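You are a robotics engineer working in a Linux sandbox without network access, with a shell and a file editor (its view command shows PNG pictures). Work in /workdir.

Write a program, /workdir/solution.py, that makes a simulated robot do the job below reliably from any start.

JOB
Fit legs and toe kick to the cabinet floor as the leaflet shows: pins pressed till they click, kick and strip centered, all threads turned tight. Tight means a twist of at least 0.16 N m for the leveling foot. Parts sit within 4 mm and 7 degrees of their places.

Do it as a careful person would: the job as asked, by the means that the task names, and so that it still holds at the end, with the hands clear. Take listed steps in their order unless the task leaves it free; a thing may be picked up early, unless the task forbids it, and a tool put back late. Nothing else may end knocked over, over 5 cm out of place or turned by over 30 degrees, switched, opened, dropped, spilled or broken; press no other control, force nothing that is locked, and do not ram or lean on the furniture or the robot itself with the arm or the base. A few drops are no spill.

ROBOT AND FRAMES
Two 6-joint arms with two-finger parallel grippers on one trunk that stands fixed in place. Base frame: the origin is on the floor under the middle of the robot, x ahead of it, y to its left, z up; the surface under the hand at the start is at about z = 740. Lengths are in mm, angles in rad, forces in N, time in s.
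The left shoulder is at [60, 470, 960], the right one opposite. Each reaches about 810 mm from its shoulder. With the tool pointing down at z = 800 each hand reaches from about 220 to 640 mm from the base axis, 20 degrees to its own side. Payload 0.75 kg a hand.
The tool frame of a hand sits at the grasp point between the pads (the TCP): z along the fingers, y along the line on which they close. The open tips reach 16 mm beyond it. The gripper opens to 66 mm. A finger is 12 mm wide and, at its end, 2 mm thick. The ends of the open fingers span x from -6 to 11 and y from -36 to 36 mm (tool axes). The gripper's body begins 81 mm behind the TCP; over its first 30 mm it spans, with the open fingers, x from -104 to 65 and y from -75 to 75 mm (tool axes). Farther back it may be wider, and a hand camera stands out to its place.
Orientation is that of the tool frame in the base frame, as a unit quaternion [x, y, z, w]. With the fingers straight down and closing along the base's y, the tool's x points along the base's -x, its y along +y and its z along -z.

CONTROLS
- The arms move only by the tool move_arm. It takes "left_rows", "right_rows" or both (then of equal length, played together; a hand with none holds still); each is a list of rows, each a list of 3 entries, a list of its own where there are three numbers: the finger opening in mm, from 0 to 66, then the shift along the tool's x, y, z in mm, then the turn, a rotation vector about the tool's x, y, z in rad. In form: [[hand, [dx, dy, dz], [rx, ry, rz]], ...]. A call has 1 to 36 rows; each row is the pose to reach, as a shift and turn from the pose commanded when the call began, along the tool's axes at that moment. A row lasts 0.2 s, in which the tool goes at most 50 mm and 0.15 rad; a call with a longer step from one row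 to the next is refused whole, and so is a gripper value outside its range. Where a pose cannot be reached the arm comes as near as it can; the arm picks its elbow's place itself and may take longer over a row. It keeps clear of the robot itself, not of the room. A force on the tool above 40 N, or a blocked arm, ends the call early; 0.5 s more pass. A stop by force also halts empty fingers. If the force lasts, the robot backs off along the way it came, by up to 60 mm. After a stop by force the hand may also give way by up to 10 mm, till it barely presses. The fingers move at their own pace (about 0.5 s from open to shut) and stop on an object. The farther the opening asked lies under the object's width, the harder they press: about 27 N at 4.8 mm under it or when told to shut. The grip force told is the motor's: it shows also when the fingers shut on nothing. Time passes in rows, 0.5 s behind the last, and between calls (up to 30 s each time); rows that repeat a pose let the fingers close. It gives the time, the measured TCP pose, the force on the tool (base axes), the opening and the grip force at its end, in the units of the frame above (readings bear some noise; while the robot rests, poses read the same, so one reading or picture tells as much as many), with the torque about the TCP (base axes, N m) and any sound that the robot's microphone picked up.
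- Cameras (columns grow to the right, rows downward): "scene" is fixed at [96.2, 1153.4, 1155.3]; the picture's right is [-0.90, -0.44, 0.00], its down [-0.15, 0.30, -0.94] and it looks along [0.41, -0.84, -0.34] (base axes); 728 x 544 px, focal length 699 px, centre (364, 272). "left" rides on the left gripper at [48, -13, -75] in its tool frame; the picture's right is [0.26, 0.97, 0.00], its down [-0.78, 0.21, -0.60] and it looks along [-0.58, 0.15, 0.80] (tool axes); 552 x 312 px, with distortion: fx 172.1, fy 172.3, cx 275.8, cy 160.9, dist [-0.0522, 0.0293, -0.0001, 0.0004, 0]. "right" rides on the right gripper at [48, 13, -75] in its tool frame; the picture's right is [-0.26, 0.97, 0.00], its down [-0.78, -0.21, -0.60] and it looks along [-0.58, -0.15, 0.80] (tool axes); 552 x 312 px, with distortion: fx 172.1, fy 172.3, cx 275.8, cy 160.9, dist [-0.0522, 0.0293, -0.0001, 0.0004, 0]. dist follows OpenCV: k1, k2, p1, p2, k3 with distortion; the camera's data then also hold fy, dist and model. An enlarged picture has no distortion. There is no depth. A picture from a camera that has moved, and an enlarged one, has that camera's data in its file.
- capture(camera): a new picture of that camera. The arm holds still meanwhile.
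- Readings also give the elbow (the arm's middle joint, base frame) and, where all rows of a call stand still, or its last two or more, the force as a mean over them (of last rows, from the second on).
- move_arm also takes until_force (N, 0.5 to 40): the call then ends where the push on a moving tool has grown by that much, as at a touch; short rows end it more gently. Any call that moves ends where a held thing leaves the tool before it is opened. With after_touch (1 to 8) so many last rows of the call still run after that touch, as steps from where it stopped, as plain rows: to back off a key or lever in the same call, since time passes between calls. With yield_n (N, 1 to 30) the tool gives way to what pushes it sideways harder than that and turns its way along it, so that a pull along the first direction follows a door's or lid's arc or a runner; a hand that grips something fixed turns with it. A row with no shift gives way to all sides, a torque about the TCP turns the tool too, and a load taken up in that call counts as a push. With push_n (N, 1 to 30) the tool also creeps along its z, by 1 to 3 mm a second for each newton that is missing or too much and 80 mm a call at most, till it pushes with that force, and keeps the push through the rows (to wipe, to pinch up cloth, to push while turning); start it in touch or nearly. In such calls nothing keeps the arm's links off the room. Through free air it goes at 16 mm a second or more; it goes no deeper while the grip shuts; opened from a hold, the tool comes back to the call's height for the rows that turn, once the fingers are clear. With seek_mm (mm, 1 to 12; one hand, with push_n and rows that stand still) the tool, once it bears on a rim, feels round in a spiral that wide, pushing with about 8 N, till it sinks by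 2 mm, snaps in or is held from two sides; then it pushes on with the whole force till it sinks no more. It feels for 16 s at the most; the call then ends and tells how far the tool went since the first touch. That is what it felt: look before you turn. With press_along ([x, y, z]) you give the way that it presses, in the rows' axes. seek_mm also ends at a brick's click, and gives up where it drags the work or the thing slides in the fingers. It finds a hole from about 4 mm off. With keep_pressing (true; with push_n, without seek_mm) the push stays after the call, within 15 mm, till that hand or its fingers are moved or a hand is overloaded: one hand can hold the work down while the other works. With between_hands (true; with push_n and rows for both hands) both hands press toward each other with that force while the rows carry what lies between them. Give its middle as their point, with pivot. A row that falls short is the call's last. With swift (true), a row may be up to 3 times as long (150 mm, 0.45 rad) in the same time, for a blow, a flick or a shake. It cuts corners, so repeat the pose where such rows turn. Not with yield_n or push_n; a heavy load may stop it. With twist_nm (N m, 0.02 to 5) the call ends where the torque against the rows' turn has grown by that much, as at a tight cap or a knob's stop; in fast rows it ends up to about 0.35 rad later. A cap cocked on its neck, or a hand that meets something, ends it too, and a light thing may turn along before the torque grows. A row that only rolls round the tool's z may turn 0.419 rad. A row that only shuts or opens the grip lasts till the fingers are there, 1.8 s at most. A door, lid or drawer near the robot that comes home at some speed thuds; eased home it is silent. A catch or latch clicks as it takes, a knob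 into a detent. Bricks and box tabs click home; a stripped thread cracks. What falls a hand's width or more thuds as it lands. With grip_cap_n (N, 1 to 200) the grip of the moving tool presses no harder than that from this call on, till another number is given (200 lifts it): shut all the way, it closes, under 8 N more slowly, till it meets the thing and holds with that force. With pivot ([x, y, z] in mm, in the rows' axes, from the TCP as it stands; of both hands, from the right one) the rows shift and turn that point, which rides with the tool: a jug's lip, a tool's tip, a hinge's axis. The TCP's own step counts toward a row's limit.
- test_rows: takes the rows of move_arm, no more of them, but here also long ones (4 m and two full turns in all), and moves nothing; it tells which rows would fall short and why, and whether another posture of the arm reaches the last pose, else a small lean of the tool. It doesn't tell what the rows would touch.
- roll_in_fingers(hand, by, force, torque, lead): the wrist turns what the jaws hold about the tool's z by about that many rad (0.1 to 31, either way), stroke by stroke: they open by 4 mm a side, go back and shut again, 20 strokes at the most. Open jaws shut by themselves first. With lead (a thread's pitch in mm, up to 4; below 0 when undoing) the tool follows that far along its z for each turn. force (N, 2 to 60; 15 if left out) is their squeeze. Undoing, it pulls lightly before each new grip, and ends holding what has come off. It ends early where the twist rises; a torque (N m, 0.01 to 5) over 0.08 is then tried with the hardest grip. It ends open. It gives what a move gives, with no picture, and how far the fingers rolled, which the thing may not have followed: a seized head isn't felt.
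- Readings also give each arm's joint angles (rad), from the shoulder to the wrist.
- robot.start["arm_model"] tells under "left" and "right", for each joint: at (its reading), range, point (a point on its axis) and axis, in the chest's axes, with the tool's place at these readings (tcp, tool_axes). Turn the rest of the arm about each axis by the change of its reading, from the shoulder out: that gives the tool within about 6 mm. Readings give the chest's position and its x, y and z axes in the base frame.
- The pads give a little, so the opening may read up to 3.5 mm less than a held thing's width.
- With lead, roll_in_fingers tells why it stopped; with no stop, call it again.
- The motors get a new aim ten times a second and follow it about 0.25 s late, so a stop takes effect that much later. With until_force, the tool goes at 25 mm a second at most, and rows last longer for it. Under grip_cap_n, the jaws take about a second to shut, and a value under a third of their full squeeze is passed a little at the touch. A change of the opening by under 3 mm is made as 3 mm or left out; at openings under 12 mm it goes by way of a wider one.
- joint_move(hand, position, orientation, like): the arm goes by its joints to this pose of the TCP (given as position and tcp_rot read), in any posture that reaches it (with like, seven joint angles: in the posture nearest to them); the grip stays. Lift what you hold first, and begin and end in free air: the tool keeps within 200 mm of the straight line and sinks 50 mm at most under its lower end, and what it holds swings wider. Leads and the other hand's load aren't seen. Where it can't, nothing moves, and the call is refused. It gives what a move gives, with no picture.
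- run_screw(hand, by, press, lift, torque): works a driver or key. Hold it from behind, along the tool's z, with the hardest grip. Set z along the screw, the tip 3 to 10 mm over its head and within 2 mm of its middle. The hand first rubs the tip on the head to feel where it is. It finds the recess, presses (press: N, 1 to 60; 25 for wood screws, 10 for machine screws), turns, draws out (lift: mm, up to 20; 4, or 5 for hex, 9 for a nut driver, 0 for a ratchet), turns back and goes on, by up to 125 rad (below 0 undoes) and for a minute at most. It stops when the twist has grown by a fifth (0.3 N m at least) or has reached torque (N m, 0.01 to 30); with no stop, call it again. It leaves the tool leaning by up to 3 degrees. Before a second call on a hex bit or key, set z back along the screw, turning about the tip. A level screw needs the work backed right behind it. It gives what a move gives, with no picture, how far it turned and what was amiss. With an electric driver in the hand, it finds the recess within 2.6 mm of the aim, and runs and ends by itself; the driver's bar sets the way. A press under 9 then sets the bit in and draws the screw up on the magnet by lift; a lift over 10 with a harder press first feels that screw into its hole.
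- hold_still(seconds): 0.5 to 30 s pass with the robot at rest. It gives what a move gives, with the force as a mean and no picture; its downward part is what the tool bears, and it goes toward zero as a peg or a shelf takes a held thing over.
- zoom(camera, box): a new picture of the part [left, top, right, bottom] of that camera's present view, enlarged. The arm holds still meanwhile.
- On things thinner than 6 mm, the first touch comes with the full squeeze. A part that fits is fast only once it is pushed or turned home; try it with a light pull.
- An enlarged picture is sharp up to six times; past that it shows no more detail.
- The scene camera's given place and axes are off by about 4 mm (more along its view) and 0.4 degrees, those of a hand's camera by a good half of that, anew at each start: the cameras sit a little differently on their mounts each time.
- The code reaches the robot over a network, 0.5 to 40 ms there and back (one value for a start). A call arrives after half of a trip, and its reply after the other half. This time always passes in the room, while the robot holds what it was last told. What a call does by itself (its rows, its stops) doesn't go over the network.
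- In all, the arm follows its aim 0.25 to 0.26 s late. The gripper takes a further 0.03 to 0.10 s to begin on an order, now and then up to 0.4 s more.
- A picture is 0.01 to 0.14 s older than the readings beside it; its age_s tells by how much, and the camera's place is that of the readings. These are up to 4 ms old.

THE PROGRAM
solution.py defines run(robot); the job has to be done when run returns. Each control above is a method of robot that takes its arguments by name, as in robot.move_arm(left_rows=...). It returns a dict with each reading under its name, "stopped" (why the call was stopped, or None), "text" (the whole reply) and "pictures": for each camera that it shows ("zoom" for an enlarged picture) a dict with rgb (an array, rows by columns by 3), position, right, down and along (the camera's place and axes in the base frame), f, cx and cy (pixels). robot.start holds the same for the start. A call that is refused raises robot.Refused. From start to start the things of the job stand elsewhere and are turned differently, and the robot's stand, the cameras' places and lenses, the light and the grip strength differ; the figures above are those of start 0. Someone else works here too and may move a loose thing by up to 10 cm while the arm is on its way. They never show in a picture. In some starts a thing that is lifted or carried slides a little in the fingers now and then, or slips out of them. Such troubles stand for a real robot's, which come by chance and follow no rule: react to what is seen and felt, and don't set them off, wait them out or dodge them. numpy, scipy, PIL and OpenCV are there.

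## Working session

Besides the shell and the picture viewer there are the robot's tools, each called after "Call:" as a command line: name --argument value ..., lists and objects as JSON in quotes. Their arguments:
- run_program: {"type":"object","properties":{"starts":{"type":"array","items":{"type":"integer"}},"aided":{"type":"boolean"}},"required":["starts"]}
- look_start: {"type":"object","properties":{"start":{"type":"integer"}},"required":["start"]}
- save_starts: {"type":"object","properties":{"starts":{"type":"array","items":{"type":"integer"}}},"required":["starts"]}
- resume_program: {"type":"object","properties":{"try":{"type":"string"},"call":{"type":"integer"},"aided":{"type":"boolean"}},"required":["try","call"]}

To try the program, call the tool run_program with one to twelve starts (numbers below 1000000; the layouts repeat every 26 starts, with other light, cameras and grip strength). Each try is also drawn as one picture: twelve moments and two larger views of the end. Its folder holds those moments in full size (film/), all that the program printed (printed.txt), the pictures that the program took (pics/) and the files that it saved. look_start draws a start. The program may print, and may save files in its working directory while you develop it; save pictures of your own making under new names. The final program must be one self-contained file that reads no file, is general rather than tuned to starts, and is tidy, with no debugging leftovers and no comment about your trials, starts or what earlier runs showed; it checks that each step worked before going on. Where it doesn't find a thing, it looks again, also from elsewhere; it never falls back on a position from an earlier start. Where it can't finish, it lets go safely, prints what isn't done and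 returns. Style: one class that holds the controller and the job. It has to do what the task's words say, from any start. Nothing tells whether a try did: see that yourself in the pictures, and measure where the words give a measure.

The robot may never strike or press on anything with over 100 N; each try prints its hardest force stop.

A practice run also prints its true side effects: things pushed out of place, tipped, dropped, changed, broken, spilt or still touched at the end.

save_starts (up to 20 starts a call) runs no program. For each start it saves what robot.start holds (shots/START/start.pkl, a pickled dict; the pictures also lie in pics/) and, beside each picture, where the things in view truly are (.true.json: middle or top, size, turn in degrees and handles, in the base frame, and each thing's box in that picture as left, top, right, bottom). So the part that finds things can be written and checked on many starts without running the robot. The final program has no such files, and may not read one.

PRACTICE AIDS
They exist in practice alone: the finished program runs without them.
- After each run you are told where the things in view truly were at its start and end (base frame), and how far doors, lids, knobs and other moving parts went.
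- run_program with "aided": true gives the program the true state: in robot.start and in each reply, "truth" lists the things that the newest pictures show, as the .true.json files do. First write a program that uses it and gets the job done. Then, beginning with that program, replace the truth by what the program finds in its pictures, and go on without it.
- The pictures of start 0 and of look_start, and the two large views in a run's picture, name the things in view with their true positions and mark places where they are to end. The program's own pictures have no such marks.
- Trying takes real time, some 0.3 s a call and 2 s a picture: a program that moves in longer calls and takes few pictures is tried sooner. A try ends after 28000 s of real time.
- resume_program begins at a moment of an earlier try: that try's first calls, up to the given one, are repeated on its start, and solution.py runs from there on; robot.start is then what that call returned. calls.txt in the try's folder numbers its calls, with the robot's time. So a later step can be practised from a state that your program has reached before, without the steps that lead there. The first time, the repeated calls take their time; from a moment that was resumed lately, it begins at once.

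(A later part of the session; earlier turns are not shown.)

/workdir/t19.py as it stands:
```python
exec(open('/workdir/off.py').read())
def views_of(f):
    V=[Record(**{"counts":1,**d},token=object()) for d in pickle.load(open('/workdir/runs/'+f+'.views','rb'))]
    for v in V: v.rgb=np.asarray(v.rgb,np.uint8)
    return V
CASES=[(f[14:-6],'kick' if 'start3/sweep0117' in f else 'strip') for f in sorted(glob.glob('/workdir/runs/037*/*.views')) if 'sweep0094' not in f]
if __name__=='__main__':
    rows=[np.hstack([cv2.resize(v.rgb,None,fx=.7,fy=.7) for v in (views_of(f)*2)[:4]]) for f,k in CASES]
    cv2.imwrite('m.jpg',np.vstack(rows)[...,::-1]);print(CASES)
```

```bash
cd /workdir && cat src/j_place.py src/k_screw.py
```

```text
    # ------------------------------------------------------------ placing

    def carried(self, hand):
        """Where the held part is."""
        return self.tool(hand) @ self.arms[hand].held.T

    def lookout(self, hand, target, above, focus):
        """A tool pose near above from which the target shows well around focus, past the held part."""
        arm, s = self.arms[hand], SHAPES[target.kind]
        points, others, best = self.bulk(hand), self.nearby(focus, [target]), (-1, None)
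        need = 12 if arm.held.thing.kind in BARS else 6
        for up, out, count in ((0, 0, 1), (5, 25, 6), (10, 50, 8), (45, 50, 8), (60, 50, 8)):
            for angle in np.arange(count) * 2 * PI / count:
                T = moved(above, [out * np.cos(angle), out * np.sin(angle), up])
                if self.joints_for(hand, moved(T, EZ * 15)) is None or any(
                        self.clearance(apply(T, points) + EZ * z) < need for z in (0, 15, 30, 45)):
                    continue
                view = Record(T=T @ arm.mount, f=arm.lens.f * 3, centre=arm.lens.centre * 3, size=arm.lens.size * 3,
                              screens=[(fingers(int(arm.width), 1.5), T), (SHAPES[arm.held.thing.kind], T @ arm.held.T)])
                P, _, weight = visible_edges(view, s, target.T, others)
                worth = weight @ np.exp(-(np.linalg.norm(P - focus, axis=1) / 45) ** 2) * (1 - out / 250 - up / 200)
                best = max(best, (worth, T), key=lambda pair: pair[0])
        return above if best[1] is None else best[1]

    def sight_target(self, hand, target, focus):
        """Measure the held part and the thing that it goes to in one picture; None where that isn't seen."""
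        held = self.arms[hand].held
        radius = 150 if held.thing.kind in BARS else 50
        own = apply(self.carried(hand), part_points(held.thing.kind))
        own = own[np.linalg.norm(own - self.tool(hand)[:3, 3], axis=1) < 110]
        theirs = apply(target.T, part_points(target.kind))
        view = self.look(hand, np.vstack([own, focus, theirs[np.linalg.norm(theirs - focus, axis=1) < radius]]), 6)
        self.sight_held(hand, view)
        screens = [(SHAPES[held.thing.kind], self.carried(hand)), *self.nearby(focus, [target])]
        lean = 1. if target.kind in ('leg', 'clip', 'kick') else .25
        prior = spread([2.5, 2.5, .7], [lean, lean, 1.2], lever=focus - target.T[:3, 3])
        found = max((fit(SHAPES[target.kind], target.T, prior, [view], screens, view.f / k) for k in (45, 110)),
                    key=lambda found: found.score)
        return found.T if found.score > .45 else None

    def aim(self, hand, target, place, above, focus):
        """Find the target from near above, a pose of the held part; all are given in the panel's frame.

        Returns where the panel is, going by the target, whose own place on it is place.
        """
        for _ in range(3):
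            spot = apply(self.panel.T, focus)
            self.hover(hand, self.lookout(hand, target, self.panel.T @ above @ inv(self.arms[hand].held.T), spot))
            T = self.sight_target(hand, target, spot)
            if T is not None:
                return T @ inv(place)
            self.follow_panel(hand)
        raise Trouble('the %s was not seen where it should be' % target.kind)

    def sight_across(self, hand, target, T, nose):
        """Correct how the held part lies to the target, which is at T, by the fixed camera's side view."""
        arm = self.arms[hand]
        held, now = arm.held, self.carried(hand)
        own, theirs, point = SHAPES[held.thing.kind], SHAPES[target.kind], apply(now, nose)
        points = np.vstack([apply(now, part_points(held.thing.kind)), apply(T, part_points(target.kind))])
        view = self.look_across(points[np.linalg.norm(points - point, axis=1) < 110], 12)
        others = screens_of(t for t in self.things if t is not target and t is not held.thing)
        found = fit(theirs, T, spread(3, .2, lever=point - T[:3, 3]), [view], others + [(own, now)], 12)
        if found.score < .55 or found.seen < 40:
            return
        view.T = T @ inv(found.T) @ view.T
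        ray = aligning(EZ, point - apply(self.tool(hand), arm.mount[:3, 3]))
        prior = spread([.6, .6, 1.6], .35, ray, point - now[:3, 3])
        found = fit(own, now, prior, [view], others + [(theirs, T)], 7)
        if found.score > .55 and norm(apply(found.T, nose) - point) < 3.3:
            held.T = inv(self.tool(hand)) @ found.T

    def peck(self, hand, seat, entry, nose, aside):
        """Try once to dip the held part's nose into its opening, which it meets entry above its seat."""
        back = inv(self.arms[hand].held.T)
        touch, dip = (moved(seat, aside + seat[:3, 2] * (entry - depth)) @ back for depth in (2, 6))
        self.lower(hand, touch, 17, .3)
        miss = apply(touch @ inv(back), nose) - apply(self.carried(hand), nose)
        self.slide_to(hand, dip, .2, start=touch)
        height = (apply(self.carried(hand), nose) - apply(seat, nose)) @ seat[:3, 2]
        if height < entry - 3:
            return True
        self.rise(hand, 8, .3)
        self.learn(hand, inverse(hand, moved(touch, miss * [1, 1, 0])) - inverse(hand, touch), .5)
        return False

    def enter(self, hand, target, place, way):
        """Bring the held part into its opening and down to place, in the panel's frame; returns that seat."""
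        held, nose, entry = self.arms[hand].held, EZ * way.nose, way.entry
        level = THREAD_TRAVEL * (held.thing.kind == 'foot')
        base = inv(self.panel.T) @ target.T
        for attempt in range(4):
            panel = self.aim(hand, target, base, moved(place, EZ * (entry + 20)), apply(place, nose + EZ * entry))
            seat = panel @ place
            self.travel(hand, moved(seat, EZ * (entry + 20)) @ inv(held.T))
            self.settle(hand, moved(seat, EZ * (entry + 5)) @ inv(held.T), apply(held.T, nose), .9, 2.5, 2)
            if attempt % 2 == 0:
                self.sight_across(hand, target, panel @ base, nose)
            for k in range(4):
                aside = turn(EZ * (attempt + k * 2 * PI / 3)) @ EX * (.6 * (attempt + 1) if k else 0)
                if self.peck(hand, seat, entry, nose, aside):
                    started = entry < 20 or self.sink(hand, seat, entry - 13, 2) < 4
                    if started and level + self.sink(hand, seat, level, way.force) < way.slack:
                        return seat
                    self.rise(hand, entry + 5 - (inv(seat) @ self.carried(hand))[2, 3], .3)
        raise Trouble('the %s did not go in' % held.thing.kind)

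    def hook(self, hand, target, place, way):
        """Hook the held bar into what takes it and press it down to place, in the panel's frame; returns that seat."""
        held, entry = self.arms[hand].held, way.entry
        kind, base = held.thing.kind, inv(self.panel.T) @ target.T
        for attempt in range(4):
            seat = self.aim(hand, target, base, moved(place, EZ * (entry + 25)), place[:3, 3]) @ place
            wide = (1, 1.5, .6, 1.2)[attempt]

            def tool_at(lean, aside, height):
                return seat @ hooked(kind, lean, aside, height) @ inv(held.T)

            def height():
                return apply(inv(seat) @ self.carried(hand), BARS[kind].edge)[2]

            if kind == 'kick':
                self.travel(hand, moved(tool_at(1, wide, entry + 30), 12 * seat[:3, 1]))
            self.hover(hand, tool_at(1, wide, entry + 20))
            self.settle(hand, tool_at(1, wide, entry + 7), apply(held.T, BARS[kind].edge), 1., 2.5, 2)
            down = self.load(hand, -3 * EZ, seat[:3, 3] + entry * EZ)
            self.slide_to(hand, tool_at(1, wide, entry - 3), .15, down)
            touch = height()
            across = self.load(hand, -2 * np.sign(BARS[kind].aside) * seat[:3, 1], seat[:3, 3] + entry * EZ)
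            if (self.trace(hand, [tool_at(1, aside, entry - 3) for aside in (wide, 0, -.5)], .08, down + across)
                    and self.trace(hand, [tool_at(k / 4, -.5, entry - 8 + 1.25 * k) for k in range(4, -1, -1)], .2, down + across)
                    and touch - height() > 3.5):
                self.shift(hand, seat, max(height() - 3, 3))
                self.sink(hand, seat, 0, way.force)
                if touch - height() > entry - 7:
                    return seat
            self.rise(hand, entry + 15 - height(), .3)
        raise Trouble('the %s did not go in' % kind)

    def sink(self, hand, seat, level, force):
        """Take the held part down to a level above its seat and press on it; returns how far it stays above that."""
        held, up = self.arms[hand].held, seat[:3, 2]
        now = self.carried(hand)
        self.slide_to(hand, moved(now, up * (level - (now - seat)[:3, 3] @ up)) @ inv(held.T), .25,
                      self.load(hand, -force * up, apply(self.tool(hand), held.hold.pinch)))
        return (self.carried(hand) - seat)[:3, 3] @ up - level

    def relax(self, hand):
        """Stop pressing, without moving."""
        arm = self.arms[hand]
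        self.follow(hand, [arm.q + self.lead(hand, arm.q)], .4)

    def release(self, hand, slack=10.):
        arm = self.arms[hand]
        self.relax(hand)
        thing = arm.held.thing
        thing.T = self.carried(hand)
        self.set_fingers(hand, max(arm.width, arm.held.hold.width) + slack)
        arm.held, tool = None, self.tool(hand)
        if abs(tool[2, 1]) > .6:
            self.slide_to(hand, tool @ frame(-35 * EZ))
        top = apply(thing.T, part_points(thing.kind))[:, 2].max()
        self.rise(hand, max(30, top + 14 - apply(self.tool(hand), FINGER_TIP)[2]))

    def put_down(self, hand, goal):
        """Set the held part down on a free place."""
        held = self.arms[hand].held
        if held.thing.kind == 'kick':
            self.travel(hand, moved(goal, EZ * 50) @ inv(held.T))
            self.measure_held(hand)
        self.hover(hand, moved(goal, EZ * 14) @ inv(held.T))
        self.slide_to(hand, goal @ inv(held.T), .2, self.load(hand, -4 * EZ, goal[:3, 3]))
        self.release(hand, 14)
        held.thing.T = moved(goal, (held.thing.T - goal)[:3, 3] * [1, 1, 0])

    def lay_aside(self, hand):
        """Set the held part down on a free place that is easy to get to, or else on what lies under it."""
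        arm, thing, now = self.arms[hand], self.arms[hand].held.thing, self.carried(hand)
        rests = [T for group in self.rests(thing, now) for T in group]
        rests += [arm.held.source] * bool(arm.held.source[2, 2] < .9)
        poses = np.array([twin for T in rests for twin in (twins(thing.kind, T) if thing.kind == 'pin' else [T])])
        tools = poses @ inv(arm.held.T)
        cost = self.hardness(hand, tools) + np.linalg.norm(tools - self.tool(hand), axis=(1, 2)) / 150 + 20 * abs(tools[:, 2, 1])
        for k in np.argsort(cost)[:60]:
            if cost[k] + self.crowding(tools[k], arm.width + 14, [thing]) < np.inf:
                if self.route(hand, moved(tools[k], EZ * 29)):
                    return self.put_down(hand, poses[k])
        self.send(hand, [moved(arm.command, -EZ * 10 * k) for k in range(1, 30)], until_force=10)
        self.release(hand)

    # ------------------------------------------------------------ checking and finishing

    def confirm(self, hand, thing, seat):
        """Check by sight that a part stands at its seat, looking from the side if need be."""
        for yaw, limit in ((None, 3.5), (-1., 3.5), (0., 5.)):
            if yaw is not None:
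                self.overlook(hand, apply(seat, SHAPES[thing.kind].middle), 210, yaw * SIDE[hand])
            found = self.sight(hand, thing, seat)
            if found.score > .5 and min(norm(gap(found.T, T)[:3]) for T in (seat, thing.T)) < limit:
                return
        raise Trouble('the %s is not at its place' % thing.kind)

    def push(self, hand, tool, point, forces):
        """Press down at a tool pose, harder and harder, till the pin at a point clicks; tells whether it bore the hand."""
        clicks = self.clicks
        for force in forces:
            path = [self.arms[hand].q, self.joints_for(hand, tool, .1)]
            whole = self.glide(hand, path, .2, self.load(hand, -force * EZ, point))
            borne = self.tool(hand)[2, 3] > tool[2, 3] - 8
            if not (whole and borne) or self.clicks > clicks:
                break
        return borne

    def press(self, pin, seat):
        """Press on a pin's head with the shut fingers till it is home; tells whether the pin was in its hole."""
        top, clicks = apply(seat, 14 * EZ), self.clicks
        hand, tool = self.easiest([frame(top, pointing(yaw, roll=roll)) @ frame(-FINGER_TIP)
                                   for yaw in np.arange(12) * PI / 6 for roll in (0, .2, .4)], 0, [pin])
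        self.park(OTHER[hand])
        self.arms[hand].opening = 0.
        for attempt in range(3):
            self.hover(hand, moved(tool, EZ * 30))
            found = self.sight(hand, pin, moved(seat, 4 * EZ), seat)
            off, seen = apply(found.T, 14 * EZ) - top, found.score > .5
            self.settle(hand, moved(tool, off * [seen, seen, 0] + EZ * 11), tries=2)
            borne = self.push(hand, moved(tool, off * [seen, seen, 0]), top, (13, 19, 25, 31)[attempt:])
            self.rise(hand, 30)
            if self.clicks > clicks or (attempt and borne and seen and norm(off) < 3):
                return True
            if not (borne or seen):
                self.forget(pin)
                return False
        raise Trouble('a pin did not click')

    def sight_bar(self, bar):
        """Measure where a seated bar lies on the panel; tells whether it was seen there."""
        s, place, seen = SHAPES[bar.kind], inv(self.panel.T) @ bar.T, False
        others = screens_of(t for t in self.fitted.values() if t is not bar)
        leans = [frame([0, y, 0], turn(-EX * a * DEG)) for y, a in (((0, 0), (1, 3), (2, 6), (0, -3)) if bar.kind == 'kick'
                                                                    else ((0, 0), (3, 1), (6, 2), (-3, -1)))]
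        for end, yaw in ((-1, 0.), (1, 0.), (-1, -.6), (1, -.6)):
            aim = apply(self.panel.T, [165 * end, 70, 80])
            hand = 'left' if aim[1] > 0 else 'right'
            self.park(OTHER[hand])
            self.arms[hand].opening = 0.
            view = self.overlook(hand, aim, 260, yaw * SIDE[hand])
            if view is None:
                continue
            panel = fit(SHAPES['panel'], self.panel.T, spread([4, 4, 1], .4), [view],
                        others + [(s, bar.T @ lean) for lean in leans], 8)
            prior = spread([.3, 1.5, 1], [2.5, .15, .3], panel.T[:3, :3])
            found = max((fit(s, panel.T @ place @ lean, prior, [view], others, 4) for lean in leans), key=lambda f: f.score)
            if min(panel.score, found.score) > .5:
                length, seen = end_of(view, bar.kind, found.T, end), True
                if length:
                    bar.T = self.panel.T @ inv(panel.T) @ found.T @ frame([end * (length - s.high[0]), 0, 0])
                    break
        return seen

    def centre(self, bar):
        """Bring a seated bar to the middle, and the strip also over its place; tells whether it was in its seat."""
        seat = self.panel.T @ FITS[bar.kind].seats[0]
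        for attempt in range(6):
            if not self.sight_bar(bar):
                return False
            along, out, up, lean, _, _ = gap(inv(seat) @ bar.T, frame())
            aligned = abs(out) < 2.7 + .2 * attempt and up < 2.5 and abs(lean) < 5 * DEG
            if abs(along) < 1.3 + .3 * attempt and (bar.kind == 'kick' or aligned or attempt > 4):
                return True
            move = self.plan(bar, twins(bar.kind, seat), 20, False)
            if move is None:
                break
            hand, hold, arm = move.hand, move.hold, self.arms[move.hand]
            tool = move.source @ move.stance
            self.park(OTHER[hand])
            arm.opening = hold.width + 18
            self.hover(hand, moved(tool, EZ * 45))
            self.settle(hand, tool, hold.pinch, 1., 1.5, 3)
            arm.held = Record(thing=bar, hold=hold, T=inv(self.tool(hand)) @ bar.T, score=0., source=bar.T)
            self.set_fingers(hand, 0, grip_cap_n=200)
            self.shift(hand, seat, 3)
            level = self.sink(hand, seat, 0, 3)
            if bar.kind == 'strip':
                self.rock(hand, seat @ frame(EZ * (level + 1.5)), 7 + attempt / 2)
            self.release(hand)
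            bar.T = seat
        raise Trouble('the %s could not be centred' % bar.kind)

    def rock(self, hand, seat, degrees):
        """Tip the kick inward by the held strip and ease it back.

        That levers the legs' ends outward in their sockets' play, so that the kick's weight no longer makes them lean.
        """
        back, pivot = inv(self.arms[hand].held.T), frame([0, -25, -71])
        poses = [seat @ pivot @ frame(R=turn(EX * a * DEG)) @ inv(pivot) @ back for a in np.linspace(0, degrees, 5)]
        self.trace(hand, [self.tool(hand), *poses[1:]], .1, self.load(hand, -1.5 * seat[:3, 1], seat[:3, 3]))
        self.trace(hand, poses[::-1], .05)

    def shift(self, hand, seat, level):
        """Bring the held bar to the middle of its seat, at a level above it."""
        goal = seat @ frame(EZ * level)
        for _ in range(3):
            short = self.slide_to(hand, goal @ inv(self.arms[hand].held.T), .15)
            if abs((goal - self.carried(hand))[:3, 3] @ seat[:3, 0]) < .6:
                break
            self.learn(hand, short, .7)

    # ------------------------------------------------------------ screwing

    def stroke_for(self, foot):
        """The hand and the tool poses, in the foot's frame, of the best clockwise stroke around a foot."""
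        best = -np.inf, None, None
        for hold in holds('foot'):
            lean = angle_between(hold.T[2, :3], -EZ)
            if lean < .65 and hold.price < SPARE:
                tools = np.array([frame(R=turn(-EZ * a * DEG)) @ inv(hold.T) for a in range(0, 720, 10)])
                for hand in SIDE:
                    world = frame(foot.T[:3, 3]) @ tools
                    extra = self.hardness(hand, world, 25) - over(lean, 0, .5)
                    smooth = abs(np.diff(inverse(hand, world), axis=0)).max(1) < .5
                    spans = ''.join('x' if ok else ' ' for ok in (extra[1:] < 4) & (extra[:-1] < 4) & smooth)
                    span = max(spans.split() or [''], key=len)
                    worth = min(len(span), 16) - 8 * lean
                    if len(span) > 3 and worth > best[0]:
                        best = worth, hand, tools[spans.index(span):][:len(span) + 1]
        if best[1] is None:
            raise Trouble('no hand can turn the foot')
        return best[1:]

    def twist(self, hand):
        """The torque with which the hand turns clockwise about the vertical."""
        axis = self.tool(hand)[:3, 2]
        return self.arms[hand].torque @ axis / axis[2]

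    def straddle(self, hand, foot, stance):
        """Bring the open fingers around a foot; tells whether it was seen on its leg."""
        self.arms[hand].opening = 62.
        self.hover(hand, frame(foot.T[:3, 3] + 35 * EZ) @ stance)
        found = self.sight(hand, foot, foot.T)
        if credible('foot', found):
            foot.T[:2, 3] = found.T[:2, 3]
            self.settle(hand, frame(foot.T[:3, 3]) @ stance)
        return credible('foot', found)

    def clutch(self, hand):
        """Take the foot with a grip that slips before the thread can suffer."""
        self.set_fingers(hand, 0, grip_cap_n=CLUTCH)
        if not 39 < self.arms[hand].width < 49:
            raise Trouble('the fingers missed the foot')

    def spin(self, hand, foot, stroke, start, floor):
        """Turn a foot stroke by stroke till it resists; the open hand begins and ends at the pose numbered start."""
        at, turns, free = start, 0., True
        while free and turns < 3.5:
            poses = frame(foot.T[:3, 3]) @ stroke
            if at and not self.trace(hand, poses[at::-1], 3.3, swift=True):
                raise Trouble('the %s hand met something' % hand)
            self.clutch(hand)
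            for part in np.array_split(np.arange(1, len(poses)), np.ceil((len(poses) - 1) / 14)):
                free = self.trace(hand, poses[part[0] - 1:part[-1] + 1], 3., swift=True, twist_nm=TIGHT)
                free &= self.twist(hand) < .6 * TIGHT
                turns += len(part) / 36
                foot.T[2, 3] = max(foot.T[2, 3] - .85 * THREAD_PITCH * len(part) / 36, floor)
                if not free:
                    break
            self.set_fingers(hand, 62)
            at = int(np.argmin([norm(gap(T, self.tool(hand))[3:]) for T in poses]))
        if at != start:
            self.trace(hand, poses[np.linspace(at, start, abs(at - start) + 1).round().astype(int)], 2., swift=True)

    def wring(self, hand, foot):
        """Turn a foot on by a few degrees at a time; tells whether it resists as a tight one does."""
        self.clutch(hand)
        start = moved(self.tool(hand), -foot.T[:3, 3])
        for degrees in (3, 7, 11, 15, 20, 25, 30, 35, 40):
            self.slide_to(hand, frame(foot.T[:3, 3], turn(-EZ * degrees * DEG)) @ start)
            twist = self.twist(hand)
            if twist > 1.4 * TIGHT:
                break
        self.set_fingers(hand, 62)
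        return twist > TIGHT

    def tighten(self, foot, seat):
        """Screw a foot down and make sure that it is tight; tells whether the foot was on its leg."""
        hand, stroke = self.stroke_for(foot)
        stroke, start = frame(-EZ) @ stroke @ frame(5 * EZ), max(len(stroke) // 2 - 2, 0)
        self.park(OTHER[hand])
        for _ in range(4):
            if not self.straddle(hand, foot, stroke[start]):
                return False
            self.spin(hand, foot, stroke, start, seat[2, 3])
            self.rise(hand, 35)
            if not self.straddle(hand, foot, stroke[start]):
                return False
            tight = self.wring(hand, foot)
            self.rise(hand, 35)
            if tight:
                return True
        raise Trouble('a foot did not get tight')
```

```bash
cd /workdir && cat t28.py && cat exp.py && cat dbg.py && cat explib.py
```

```text
exec(open('/workdir/t19.py').read().split("CASES")[0]);import re
CASES={'2/018':(463,-216),'7/017':(332,-47),'6/062':(345,131),'4/181':(448,-158),'4/236':(555,432),'5/018':(397,280),'5/258':(342,80),'18/032':(405,-7),'18/124':(563,259),'3/106':(496,303)}
def load(c):
    f='041_start'+c.replace('/','/sweep0');j=state(f);return j,views_of(f),j.lost[0].kind,middle_of(j.lost[0])
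def draw(v,parts):
    im=np.ascontiguousarray((255*(v.rgb/255)**.7*(.6+.4*v.counts)).astype(np.uint8))
    for p,col in parts:
        for u in project(v,visible_edges(v,SHAPES[p.kind],p.T)[0])[0]: cv2.circle(im,(int(u[0]*16),int(u[1]*16)),8,col,-1,cv2.LINE_AA,4)
    return im
def desc(p): return '%s w%.0f s%.2f n%d up%s'%(middle_of(p).round().astype(int),p.worth,p.score,p.seen,p.T[2,:3].round(1))
if __name__=='__main__':
  ims=[]
  for c in sys.argv[1:] or CASES:
    j,V,kind,place=load(c);t0=time.time();V=[novel(v,j.things) for v in V];spots=stray_spots(kind,V,j.things,j.panel)
    print(c,kind,'truth',CASES.get(c),'spots',[tuple(int(x) for x in s[:2]) for s in spots[:8]],len(spots))
    res=[]
    for s in spots[:5]:
        for lean in (0,1):
            f=find_strays(kind,s,V,j.things,lean)
            if f: res.append((max(f,key=lambda p:p.worth),lean))
    res.sort(key=lambda r:-r[0].worth)
    for p,l in res[:4]: print('    ',l,desc(p))
    print('    t',round(time.time()-t0),flush=True)
    if res:
        v=clearest(kind,middle_of(res[0][0])-10*EZ,V,[])[0];ims.append(draw(v,[(res[0][0],(0,255,0))]))
  ims+=[0*ims[0]]*(-len(ims)%3);cv2.imwrite('m.jpg',np.vstack([np.hstack(ims[k:k+3]) for k in range(0,len(ims),3)])[...,::-1])
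def drop(j,hand,goal,rng):
    arm=j.arms[hand];path=[q+j.lead(hand,q) for q in j.route(hand,goal@inv(arm.held.T))]
    k=int(rng.integers(1,len(path)));j.follow(hand,path[:k],.6);arm.opening=66.;j.follow(hand,path[k:k+3],.6);j.set_fingers(hand,0)
    log('DROPPED',arm.held.thing.kind,j.carried(hand)[:3,3])
def run(robot):
    j=fresh(robot);rng=np.random.default_rng(j.n);CAP[0]=330;SHOW[0]=0
    kinds=['socket','pin','leg','clip','foot'];kinds=kinds[j.n%5:]+kinds[:j.n%5];out=[]
    try:
      for kind in kinds:
        if _n[0]>260: break
        way=FITS[kind];place=way.seats[rng.integers(len(way.seats))];j.busy=None;j.lost=[];j.deadline=j.clock+700;dropped=None;log('STEP',kind)
        for attempt in range(5):
            try:
                if attempt: j.recover()
                hand=j.bring(kind,place,way.entry+30)
                if dropped is None:
                    drop(j,hand,j.panel.T@place@frame(EZ*(way.entry+20)),rng);dropped=_n[0];continue
                out.append('%s ok %d'%(kind,_n[0]-dropped));j.lay_aside(hand);break
            except j.mishaps as e:
                log('FAIL',repr(e));last=str(e)
                if 'not found' in last or 'no hand can' in last: out.append('%s FAIL %s'%(kind,last[:25]));j.recover();break
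        else: out.append('%s FAIL5 %s'%(kind,last[:25]));j.recover()
        save(j,kind+'end')
    finally: print('; '.join(out))


import sys, pickle, time, os, traceback, glob
np.set_printoptions(suppress=True,precision=1,linewidth=220)
_t0=time.time();_log=open('log.txt','a');_n=[0]
def log(*a):
    print(f'[{time.time()-_t0:4.0f} #{_n[0]}]',*[round(x,2) if isinstance(x,float) else x for x in a],file=_log,flush=True)
def slim(v): return dict(rgb=np.clip(v.raw,0,255).astype(np.uint8),f=v.f,cx=v.centre[0]+.5,cy=v.centre[1]+.5,T=v.T,tool=v.tool,hand=v.hand,q=v.q,width=v.width)
_mv=make_view
def make_view(p):
    v=_mv(p);v.raw=p['rgb'];v.n=_n[0];return v
CAP=[1500]
class Count:
    def __init__(s,r): s._r=r
    def __getattr__(s,k):
        a=getattr(s._r,k)
        if k in('start','Refused'): return a
        def f(**kw):
            if _n[0]>CAP[0]: log('CAP');print('call cap');raise SystemExit
            _n[0]+=1;r=a(**kw)
            if k not in('zoom','capture'):
                t=r['text'];extra=[l for l in t.split('\n') if not l.startswith(('left_','right_','chest','clock','left joints','right joints','stops so far'))]
                if extra: log('TEXT',k,' | '.join(extra)[:400])
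                print(_n[0],k,{a:b for a,b in kw.items() if 'rows' not in a},r.get('clock'),r['stopped'],' | '.join(extra)[:700],file=open('replies.txt','a'))
            return r
        return f
def g6(A,B): return gap(A,B)*[1,1,1,57.3,57.3,57.3]
def save(j,name):
    pickle.dump(({k:v for k,v in vars(j).items() if k not in('robot','mishaps') and not callable(v)},_n[0]),open(f'{name}.state','wb'));log('STATE',name)
def restore(robot,f):
    d,n=pickle.load(open('/workdir/runs/'+f+'.state','rb'));j=CabinetBase.__new__(CabinetBase);vars(j).update(d);j.robot=Count(robot);_n[0]=n;j.mishaps=(Trouble,ValueError,LookupError,robot.Refused)
    if not hasattr(j,'clicks'):
        j.clicks=0;j.fitted={(t.kind,t.slot):t for t in j.things if hasattr(t,'slot')}
        for (k,s),t in j.fitted.items(): t.T=j.panel.T@FITS[k].seats[s]
        for a in j.arms.values():
            a.synced=True
            if a.held: a.held.score=0;a.held.hold.pinch=apply(a.held.hold.T,a.held.hold.point)
    if not hasattr(j,'vacant'): j.vacant=[]
    for k,v in (('lost',[]),('strayed',set()),('clock',0),('deadline',1e9),('busy',None)): vars(j).setdefault(k,v)
    c=j.clicks;j.note(robot.start);j.clicks=c
    if not hasattr(j,'scene'): j.scene=lens_of(pickle.load(open('/workdir/shots/'+f.split('start')[1].split('/')[0]+'/start.pkl','rb'))['pictures']['scene'])
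    return j
def overlay(view,items,name,screens=()):
    im=(255*(np.clip(view.rgb,0,255)/255)**.6).astype(np.uint8);im=cv2.resize(im,None,fx=1.5,fy=1.5,interpolation=cv2.INTER_CUBIC)
    for s,T,col in items:
        P=visible_edges(view,s,T,screens)[0]
        for (u,v) in (project(view,P)[0]+.5)*1.5-.5: cv2.circle(im,(int(u*16),int(v*16)),12,col,-1,cv2.LINE_AA,4)
    os.makedirs('ov',exist_ok=True);cv2.imwrite(f'ov/{view.n:04d}_{name}.jpg',im[...,::-1])
_fit=fit;SHOW=[False]
def fit(s,T0,prior,views,screens=(),blur=4.,start=None):
    r=_fit(s,T0,prior,views,screens,blur,start)
    if SHOW[0] and len(views)==1 and hasattr(views[0],'n') and sys._getframe(1).f_code.co_name not in('agree','find_near','<genexpr>','sight_panel') and sys._getframe(2).f_code.co_name!='<genexpr>':
        if SHOW[0]>1: pickle.dump((_n[0],[k for k in SHAPES if SHAPES[k] is s],T0,prior,dict(rgb=views[0].raw,f=views[0].f,cx=views[0].centre[0]+.5,cy=views[0].centre[1]+.5),views[0].T,views[0].screens,screens,blur,r.T),open('fits.pkl','ab'))
        k=[k for k in SHAPES if SHAPES[k] is s];k=k[0] if k else 'x'
        overlay(views[0],[(s,T0,(255,0,0)),(s,r.T,(0,255,0))],k,screens);log('  fit',k,float(r.score),int(r.seen),g6(r.T,T0),'sd',np.round(np.sqrt(np.diag(r.cov))*[1,1,1,57.3,57.3,57.3]*10).astype(int))
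    return r
def traced(name,show=lambda a,r:r):
    f=getattr(CabinetBase,name)
    def g(self,*a,**k):
        r=f(self,*a,**k);safe(lambda:log(name,*show(self,a,r)));return r
    setattr(CabinetBase,name,g)
traced('settle',lambda j,a,r:(r,'trim',(j.arms[a[0]].trim*1e3).round()))
traced('rediscover',lambda j,a,r:(a[0].kind,middle_of(a[0])))
_send=CabinetBase.send
def _s(self,hand,poses,**o):
    r=_send(self,hand,poses,**o);a=self.arms[hand]
    pickle.dump((_n[0],hand,[inverse(hand,p) for p in poses],a.q,a.force,a.torque,r,bool(o)),open('moves.pkl','ab'));return r
CabinetBase.send=_s

def safe(f,*a):
    try: f(*a)
    except Exception as e: log('LOGGING FAILED',repr(e))
def logged(name,pre=None,post=None):
    f=getattr(CabinetBase,name)
    def g(self,*a,**k):
        if pre: safe(pre,self,*a)
        try: r=f(self,*a,**k)
        except Exception as e:
            if not hasattr(e,'told'): e.told=1;log('TROUBLE',repr(e),' < '.join(f'{x.name}:{x.lineno}' for x in traceback.extract_tb(e.__traceback__)[::-1] if x.name!='g'))
            raise
        if post: safe(post,self,r,*a)
        return r
    setattr(CabinetBase,name,g)
def _tilt(T): return int(round(np.degrees(angle_between(T[:3,2],-EZ))))
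logged('pick',lambda j,m:log('PICK',m.thing.kind,middle_of(m.thing).round(),m.hand,'cost',float(m.cost),'last',m.last,'tilt',_tilt(m.source@m.stance),_tilt(m.goal@inv(m.hold.T)),'swing',(rotvec(m.stance@m.hold.T)/DEG).round(),'w',m.hold.width,'to',m.goal[:3,3].round()))
logged('peck',None,lambda j,r,h,seat,entry,nose,aside:log('  peck',r,aside[:2],apply(inv(seat)@j.carried(h),nose)-nose-entry*EZ))
logged('sink',None,lambda j,r,h,seat,level,f:log('  sink',level,float(r),g6(j.carried(h),seat),j.arms[h].force))
logged('trace',None,lambda j,r,h,P,*a:log('  trace',len(P),g6(j.tool(h),P[-1]),'twist',float(j.arms[h].torque@j.tool(h)[:3,2]),'F',j.arms[h].force))
logged('sight_bar',None,lambda j,r,b:log('BAR',r,g6(inv(j.panel.T)@b.T,FITS[b.kind].seats[0])))
logged('shift',None,lambda j,r,h,seat,l:log('  shift',g6(inv(seat)@j.carried(h),frame(EZ*l))))
logged('stroke_for',None,lambda j,r,*a:log('stroke',r[0],len(r[1]),_tilt(r[1][0])))
logged('follow_panel',lambda j,h:log('follow_panel',j.panel.T[:3,3]),lambda j,r,h:log('  ->',j.panel.T[:3,3],heading(j.panel.T)/DEG))
logged('recover',lambda j:log('RECOVER',[(h,a.width,bool(a.held)) for h,a in j.arms.items()]))
def _sv(j,r):
    import resource
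    log('THINGS',' '.join('%s:%.2f'%(t.kind,t.score) for t in j.things if hasattr(t,'score')),'MB',resource.getrusage(resource.RUSAGE_SELF).ru_maxrss//1024);save(j,'survey');SHOW[0]=1
logged('survey',None,_sv)
logged('complete',lambda j,k,s:log('STEP',k,s),lambda j,r,k,s:(log('DONE',k,s,'clock',j.arms['left'].reply['clock']),save(j,k+str(s))))
for _k in('insert','press','tighten','centre','park'): logged(_k)
logged('push',None,lambda j,r,h,tool,pt,*a:log('  push',r,j.clicks,g6(j.tool(h),tool)[:3],j.arms[h].force))
logged('lay_aside',lambda j,h:log('ASIDE',j.arms[h].held.thing.kind))
def rest_of(j,skip=()):
    try:
        for kind,way in FITS.items():
            for slot in range(len(way.seats)):
                if (kind,slot) not in j.fitted and (kind,slot) not in skip and kind not in skip: j.complete(kind,slot)
    except j.mishaps as e: print('Stopped',e)
    for h in SIDE: j.park(h)
_tw=CabinetBase.twist
def _t(j,h):
    r=_tw(j,h)
    if sys._getframe(1).f_code.co_name=='wring': log('  wring',float(r),j.arms[h].width,j.arms[h].reply[h+'_grasp_force'])
    return r
CabinetBase.twist=_t
def fresh(robot,run='032'):
    for f in glob.glob('/workdir/shots/*/start.pkl'):
        s=pickle.load(open(f,'rb'))
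        if norm(np.array(s['left_position'])-robot.start['left_position'])<.5 and norm(np.array(s['right_position'])-robot.start['right_position'])<.5:
            n=f.split('/')[-2];break
    j=restore(robot,'%s_start%s/survey'%('032' if int(n)<13 else '035',n));j.n=int(n);j.busy=None;_n[0]=0;SHOW[0]=1
    for a in j.arms.values(): a.synced=False;a.command=a.read;a.trim*=0;a.opening=66.
    return j
def shot(j,name,cam='scene'):
    cv2.imwrite(name+'.png',np.asarray(j.robot.capture(camera=cam)['pictures'][cam]['rgb'],np.uint8)[...,::-1])

def keep_views(views,name):
    pickle.dump([{k:(v.raw if k=='rgb' else x) for k,x in vars(v).items() if k not in('raw','token')} for v in views],open(name+'.views','wb'))
_sw=CabinetBase.sweep
def _sweep(j,hand,spots):
    v=_sw(j,hand,spots)
    if sys._getframe(1).f_code.co_name!='survey': keep_views(v,'sweep%04d'%_n[0]);save(j,'sweep%04d'%_n[0])
    return v
CabinetBase.sweep=_sweep
logged('make_room',lambda j,t:log('MAKE ROOM',t.kind))
```

View /workdir/tmp/m.jpg

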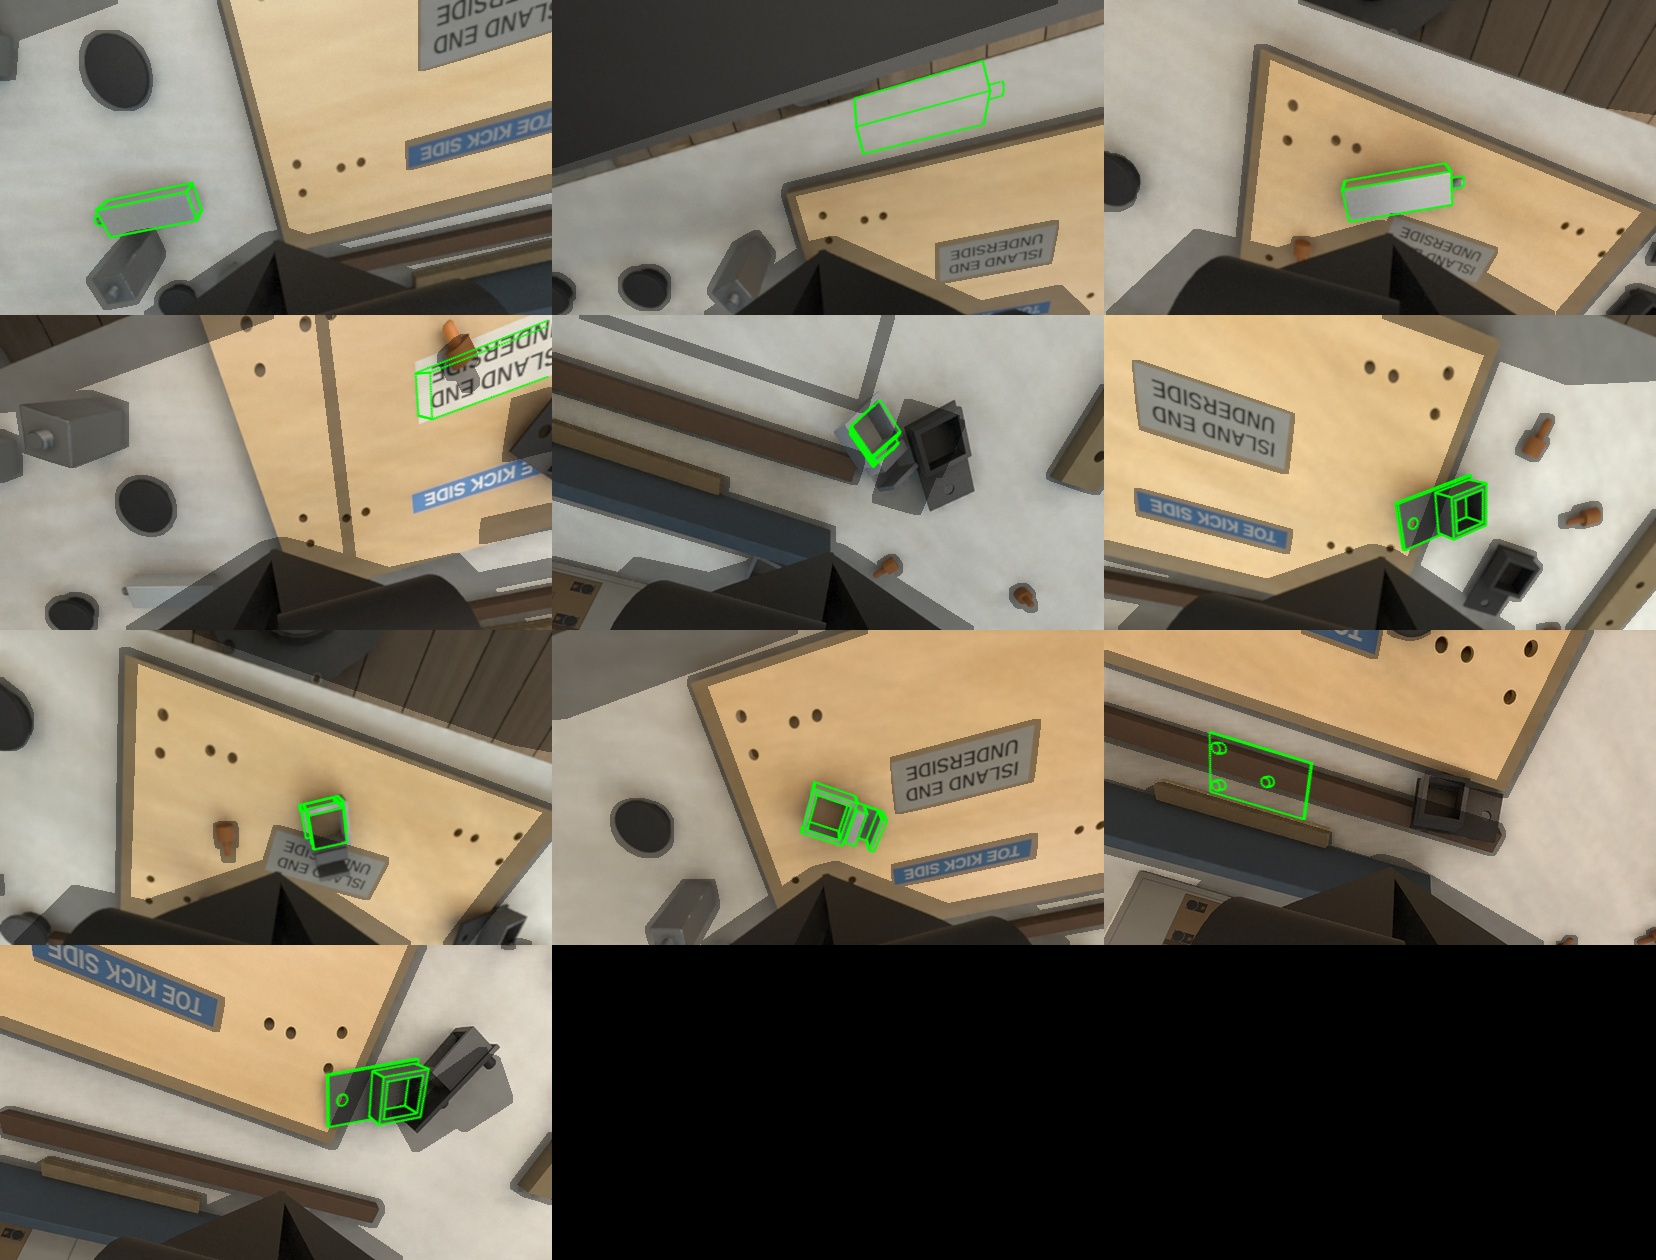

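```bash
cd /workdir && cat ed.py && cat t19.py | head -20 && cat off.py && diff tmp/src_ctx10a/d_find.py src/d_find.py | head -90
```

```text
def sub(f,*pairs):
    f='/workdir/src/'+f;s=open(f).read()
    for a,b in zip(pairs[::2],pairs[1::2]):
        assert s.count(a)==1,(f,s.count(a),a)
        s=s.replace(a,b)
    open(f,'w').write(s)
def between(f,a,b):
    s=open('/workdir/src/'+f).read();i=s.index(a);return s[i:s.index(b,i)] if b else s[i:]
def swap(f,a,b,new):
    sub(f,between(f,a,b),new)
exec(open('/workdir/off.py').read())
def views_of(f):
    V=[Record(**{"counts":1,**d},token=object()) for d in pickle.load(open('/workdir/runs/'+f+'.views','rb'))]
    for v in V: v.rgb=np.asarray(v.rgb,np.uint8)
    return V
CASES=[(f[14:-6],'kick' if 'start3/sweep0117' in f else 'strip') for f in sorted(glob.glob('/workdir/runs/037*/*.views')) if 'sweep0094' not in f]
if __name__=='__main__':
    rows=[np.hstack([cv2.resize(v.rgb,None,fx=.7,fy=.7) for v in (views_of(f)*2)[:4]]) for f,k in CASES]
    cv2.imwrite('m.jpg',np.vstack(rows)[...,::-1]);print(CASES)
# offline: load a state without a robot
import glob,os,sys
os.chdir('/workdir/tmp')
exec(''.join(open(f).read() for f in sorted(glob.glob('/workdir/src/[a-y]_*.py')))+open('/workdir/dbg.py').read())
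def state(f):
    d,n=pickle.load(open('/workdir/runs/'+f+'.state','rb'));j=CabinetBase.__new__(CabinetBase);vars(j).update(d);vars(j).setdefault('lost',[]);return j
def tilt(T): return round(np.degrees(angle_between(T[:3,2],-EZ)))
def show(m): return m and (round(float(m.cost),1),m.hand,tilt(m.source@m.stance),tilt(m.goal@inv(m.hold.T)),(rotvec(m.stance@m.hold.T)/DEG).round(),m.hold.width,m.last,m.goal[:3,3].round())
134,136c134,136
< def guesses(kind, place, views, screens, downs, step, level):
<     """The views that show a place best, and the likely rests of a part there as (share, pose, down)."""
<     probes = np.vstack([[*place[:2], level + z] + square(20, 20, 20) for z in (0, SHAPES[kind].high[2])])
---
> def clearest(kind, place, views, screens):
>     """The two views that show a part at a place best."""
>     probes = np.vstack([place + z * EZ + square(20, 20, 20) for z in (0, SHAPES[kind].high[2])])
142c142,147
<     best = [view for view in sorted(views, key=worth)[:-3:-1] if worth(view) > .05]
---
>     return [view for view in sorted(views, key=worth)[:-3:-1] if worth(view) > .05]
> 
> 
> def guesses(kind, place, views, screens, step):
>     """The views that show a place best, and the likely rests of a part there as (share, pose, down)."""
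>     best, found = clearest(kind, np.r_[place[:2], TABLE], views, screens), []
144,146c149,150
<     found = []
<     for down in (downs or DOWNS[kind][:USUAL.get(kind, 1)]) if best else ():
<         poses = [resting(kind, down, place, yaw, level) for yaw in yaws(kind, down, 20 if kind == 'pin' else 3.4 * step)]
---
>     for down in DOWNS[kind][:USUAL.get(kind, 1)] if best else ():
>         poses = [resting(kind, down, place, yaw) for yaw in yaws(kind, down, 20 if kind == 'pin' else 3.4 * step)]
151c155
< def find_near(kind, place, views, screens=(), downs=None, level=TABLE):
---
> def find_near(kind, place, views, screens):
153c157
<     best, likely = guesses(kind, place, views, screens, downs, 3., level)
---
>     best, likely = guesses(kind, place, views, screens, 3.)
157,158c161
<         T = resting(kind, down, apply(T, SHAPES[kind].middle), yaw_of(T, kind, down), level)
<         found.append(agree(kind, T, views, screens))
---
>         found.append(agree(kind, resting(kind, down, apply(T, SHAPES[kind].middle), yaw_of(T, kind, down)), views, screens))
243,248c246,248
< def find_parts(kind, views, things, wanted, downs=None, panel=None):
<     """Up to wanted further parts of a kind, away from the known things: on the table, or else on the panel."""
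<     level, things = PANEL_TOP if panel else TABLE, [thing for thing in things if thing is not panel]
<     height = level + 14 if downs else LOOKS[kind][1]
<     top = table_top(views)
<     warm = cv2.GaussianBlur(heat(views, kind, screens_of(things), height) * top, (0, 0), 1 if kind == 'pin' else 2.5)
---
> def distances(thing, z):
>     """How far the cells of the table, at a height, lie from a thing."""
>     return distance(SHAPES[thing.kind], apply(inv(thing.T), GRID.reshape(-1, 3) + EZ * z)).reshape(GRID.shape[:2])
250,251d249
<     def outside(thing, z):
<         return distance(SHAPES[thing.kind], apply(inv(thing.T), GRID.reshape(-1, 3) + EZ * z)).reshape(warm.shape)
252a251,253
> def hot_spots(kind, warm, things):
>     """The warmest places of a map of the table, away from the known things."""
>     warm, spots = cv2.GaussianBlur(warm, (0, 0), 1 if kind == 'pin' else 2.5), []
254,265c255,270
<         warm *= outside(thing, level + 12) > (2 if kind == 'pin' else 8)
<     if panel:
<         warm *= outside(panel, level - 5) < 0
<     seeds, found = [], []
<     while warm.max() > .1 and len(seeds) < 40:
<         seeds.append(GRID.reshape(-1, 3)[warm.argmax()])
<         warm *= np.linalg.norm(GRID - seeds[-1], axis=2) > (20 if kind == 'pin' else 32)
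< 
<     def around(place):
<         return [t for t in things + found if norm(middle_of(t)[:2] - place[:2]) < SHAPES[t.kind].radius + 110]
< 
<     ranked = [guess for seed in seeds for guess in guesses(kind, seed, views, screens_of(around(seed)), downs, 5., level)[1][:1]]
---
>         warm *= distances(thing, TABLE + 12) > (2 if kind == 'pin' else 8)
>     while warm.max() > .1 and len(spots) < 40:
>         spots.append(GRID.reshape(-1, 3)[warm.argmax()])
>         warm *= np.linalg.norm(GRID - spots[-1], axis=2) > (20 if kind == 'pin' else 32)
>     return spots
> 
> 
> def around(place, things):
>     return [t for t in things if norm(middle_of(t)[:2] - place[:2]) < SHAPES[t.kind].radius + 110]
> 
> 
> def find_parts(kind, views, things):
>     """The parts of a kind that stand on the table, away from the known things."""
>     wanted, top, found = LOOKS[kind][0], table_top(views), []
>     ranked = [guess for spot in hot_spots(kind, heat(views, kind, screens_of(things)) * top, things)
>               for guess in guesses(kind, spot, views, screens_of(around(spot, things)), 5.)[1][:1]]
269c274,275
<             part = find_near(kind, place, views, screens_of(around(place)), downs, level)
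---
>             near = around(place, things + found)
>             part = find_near(kind, place, views, screens_of(near))
```

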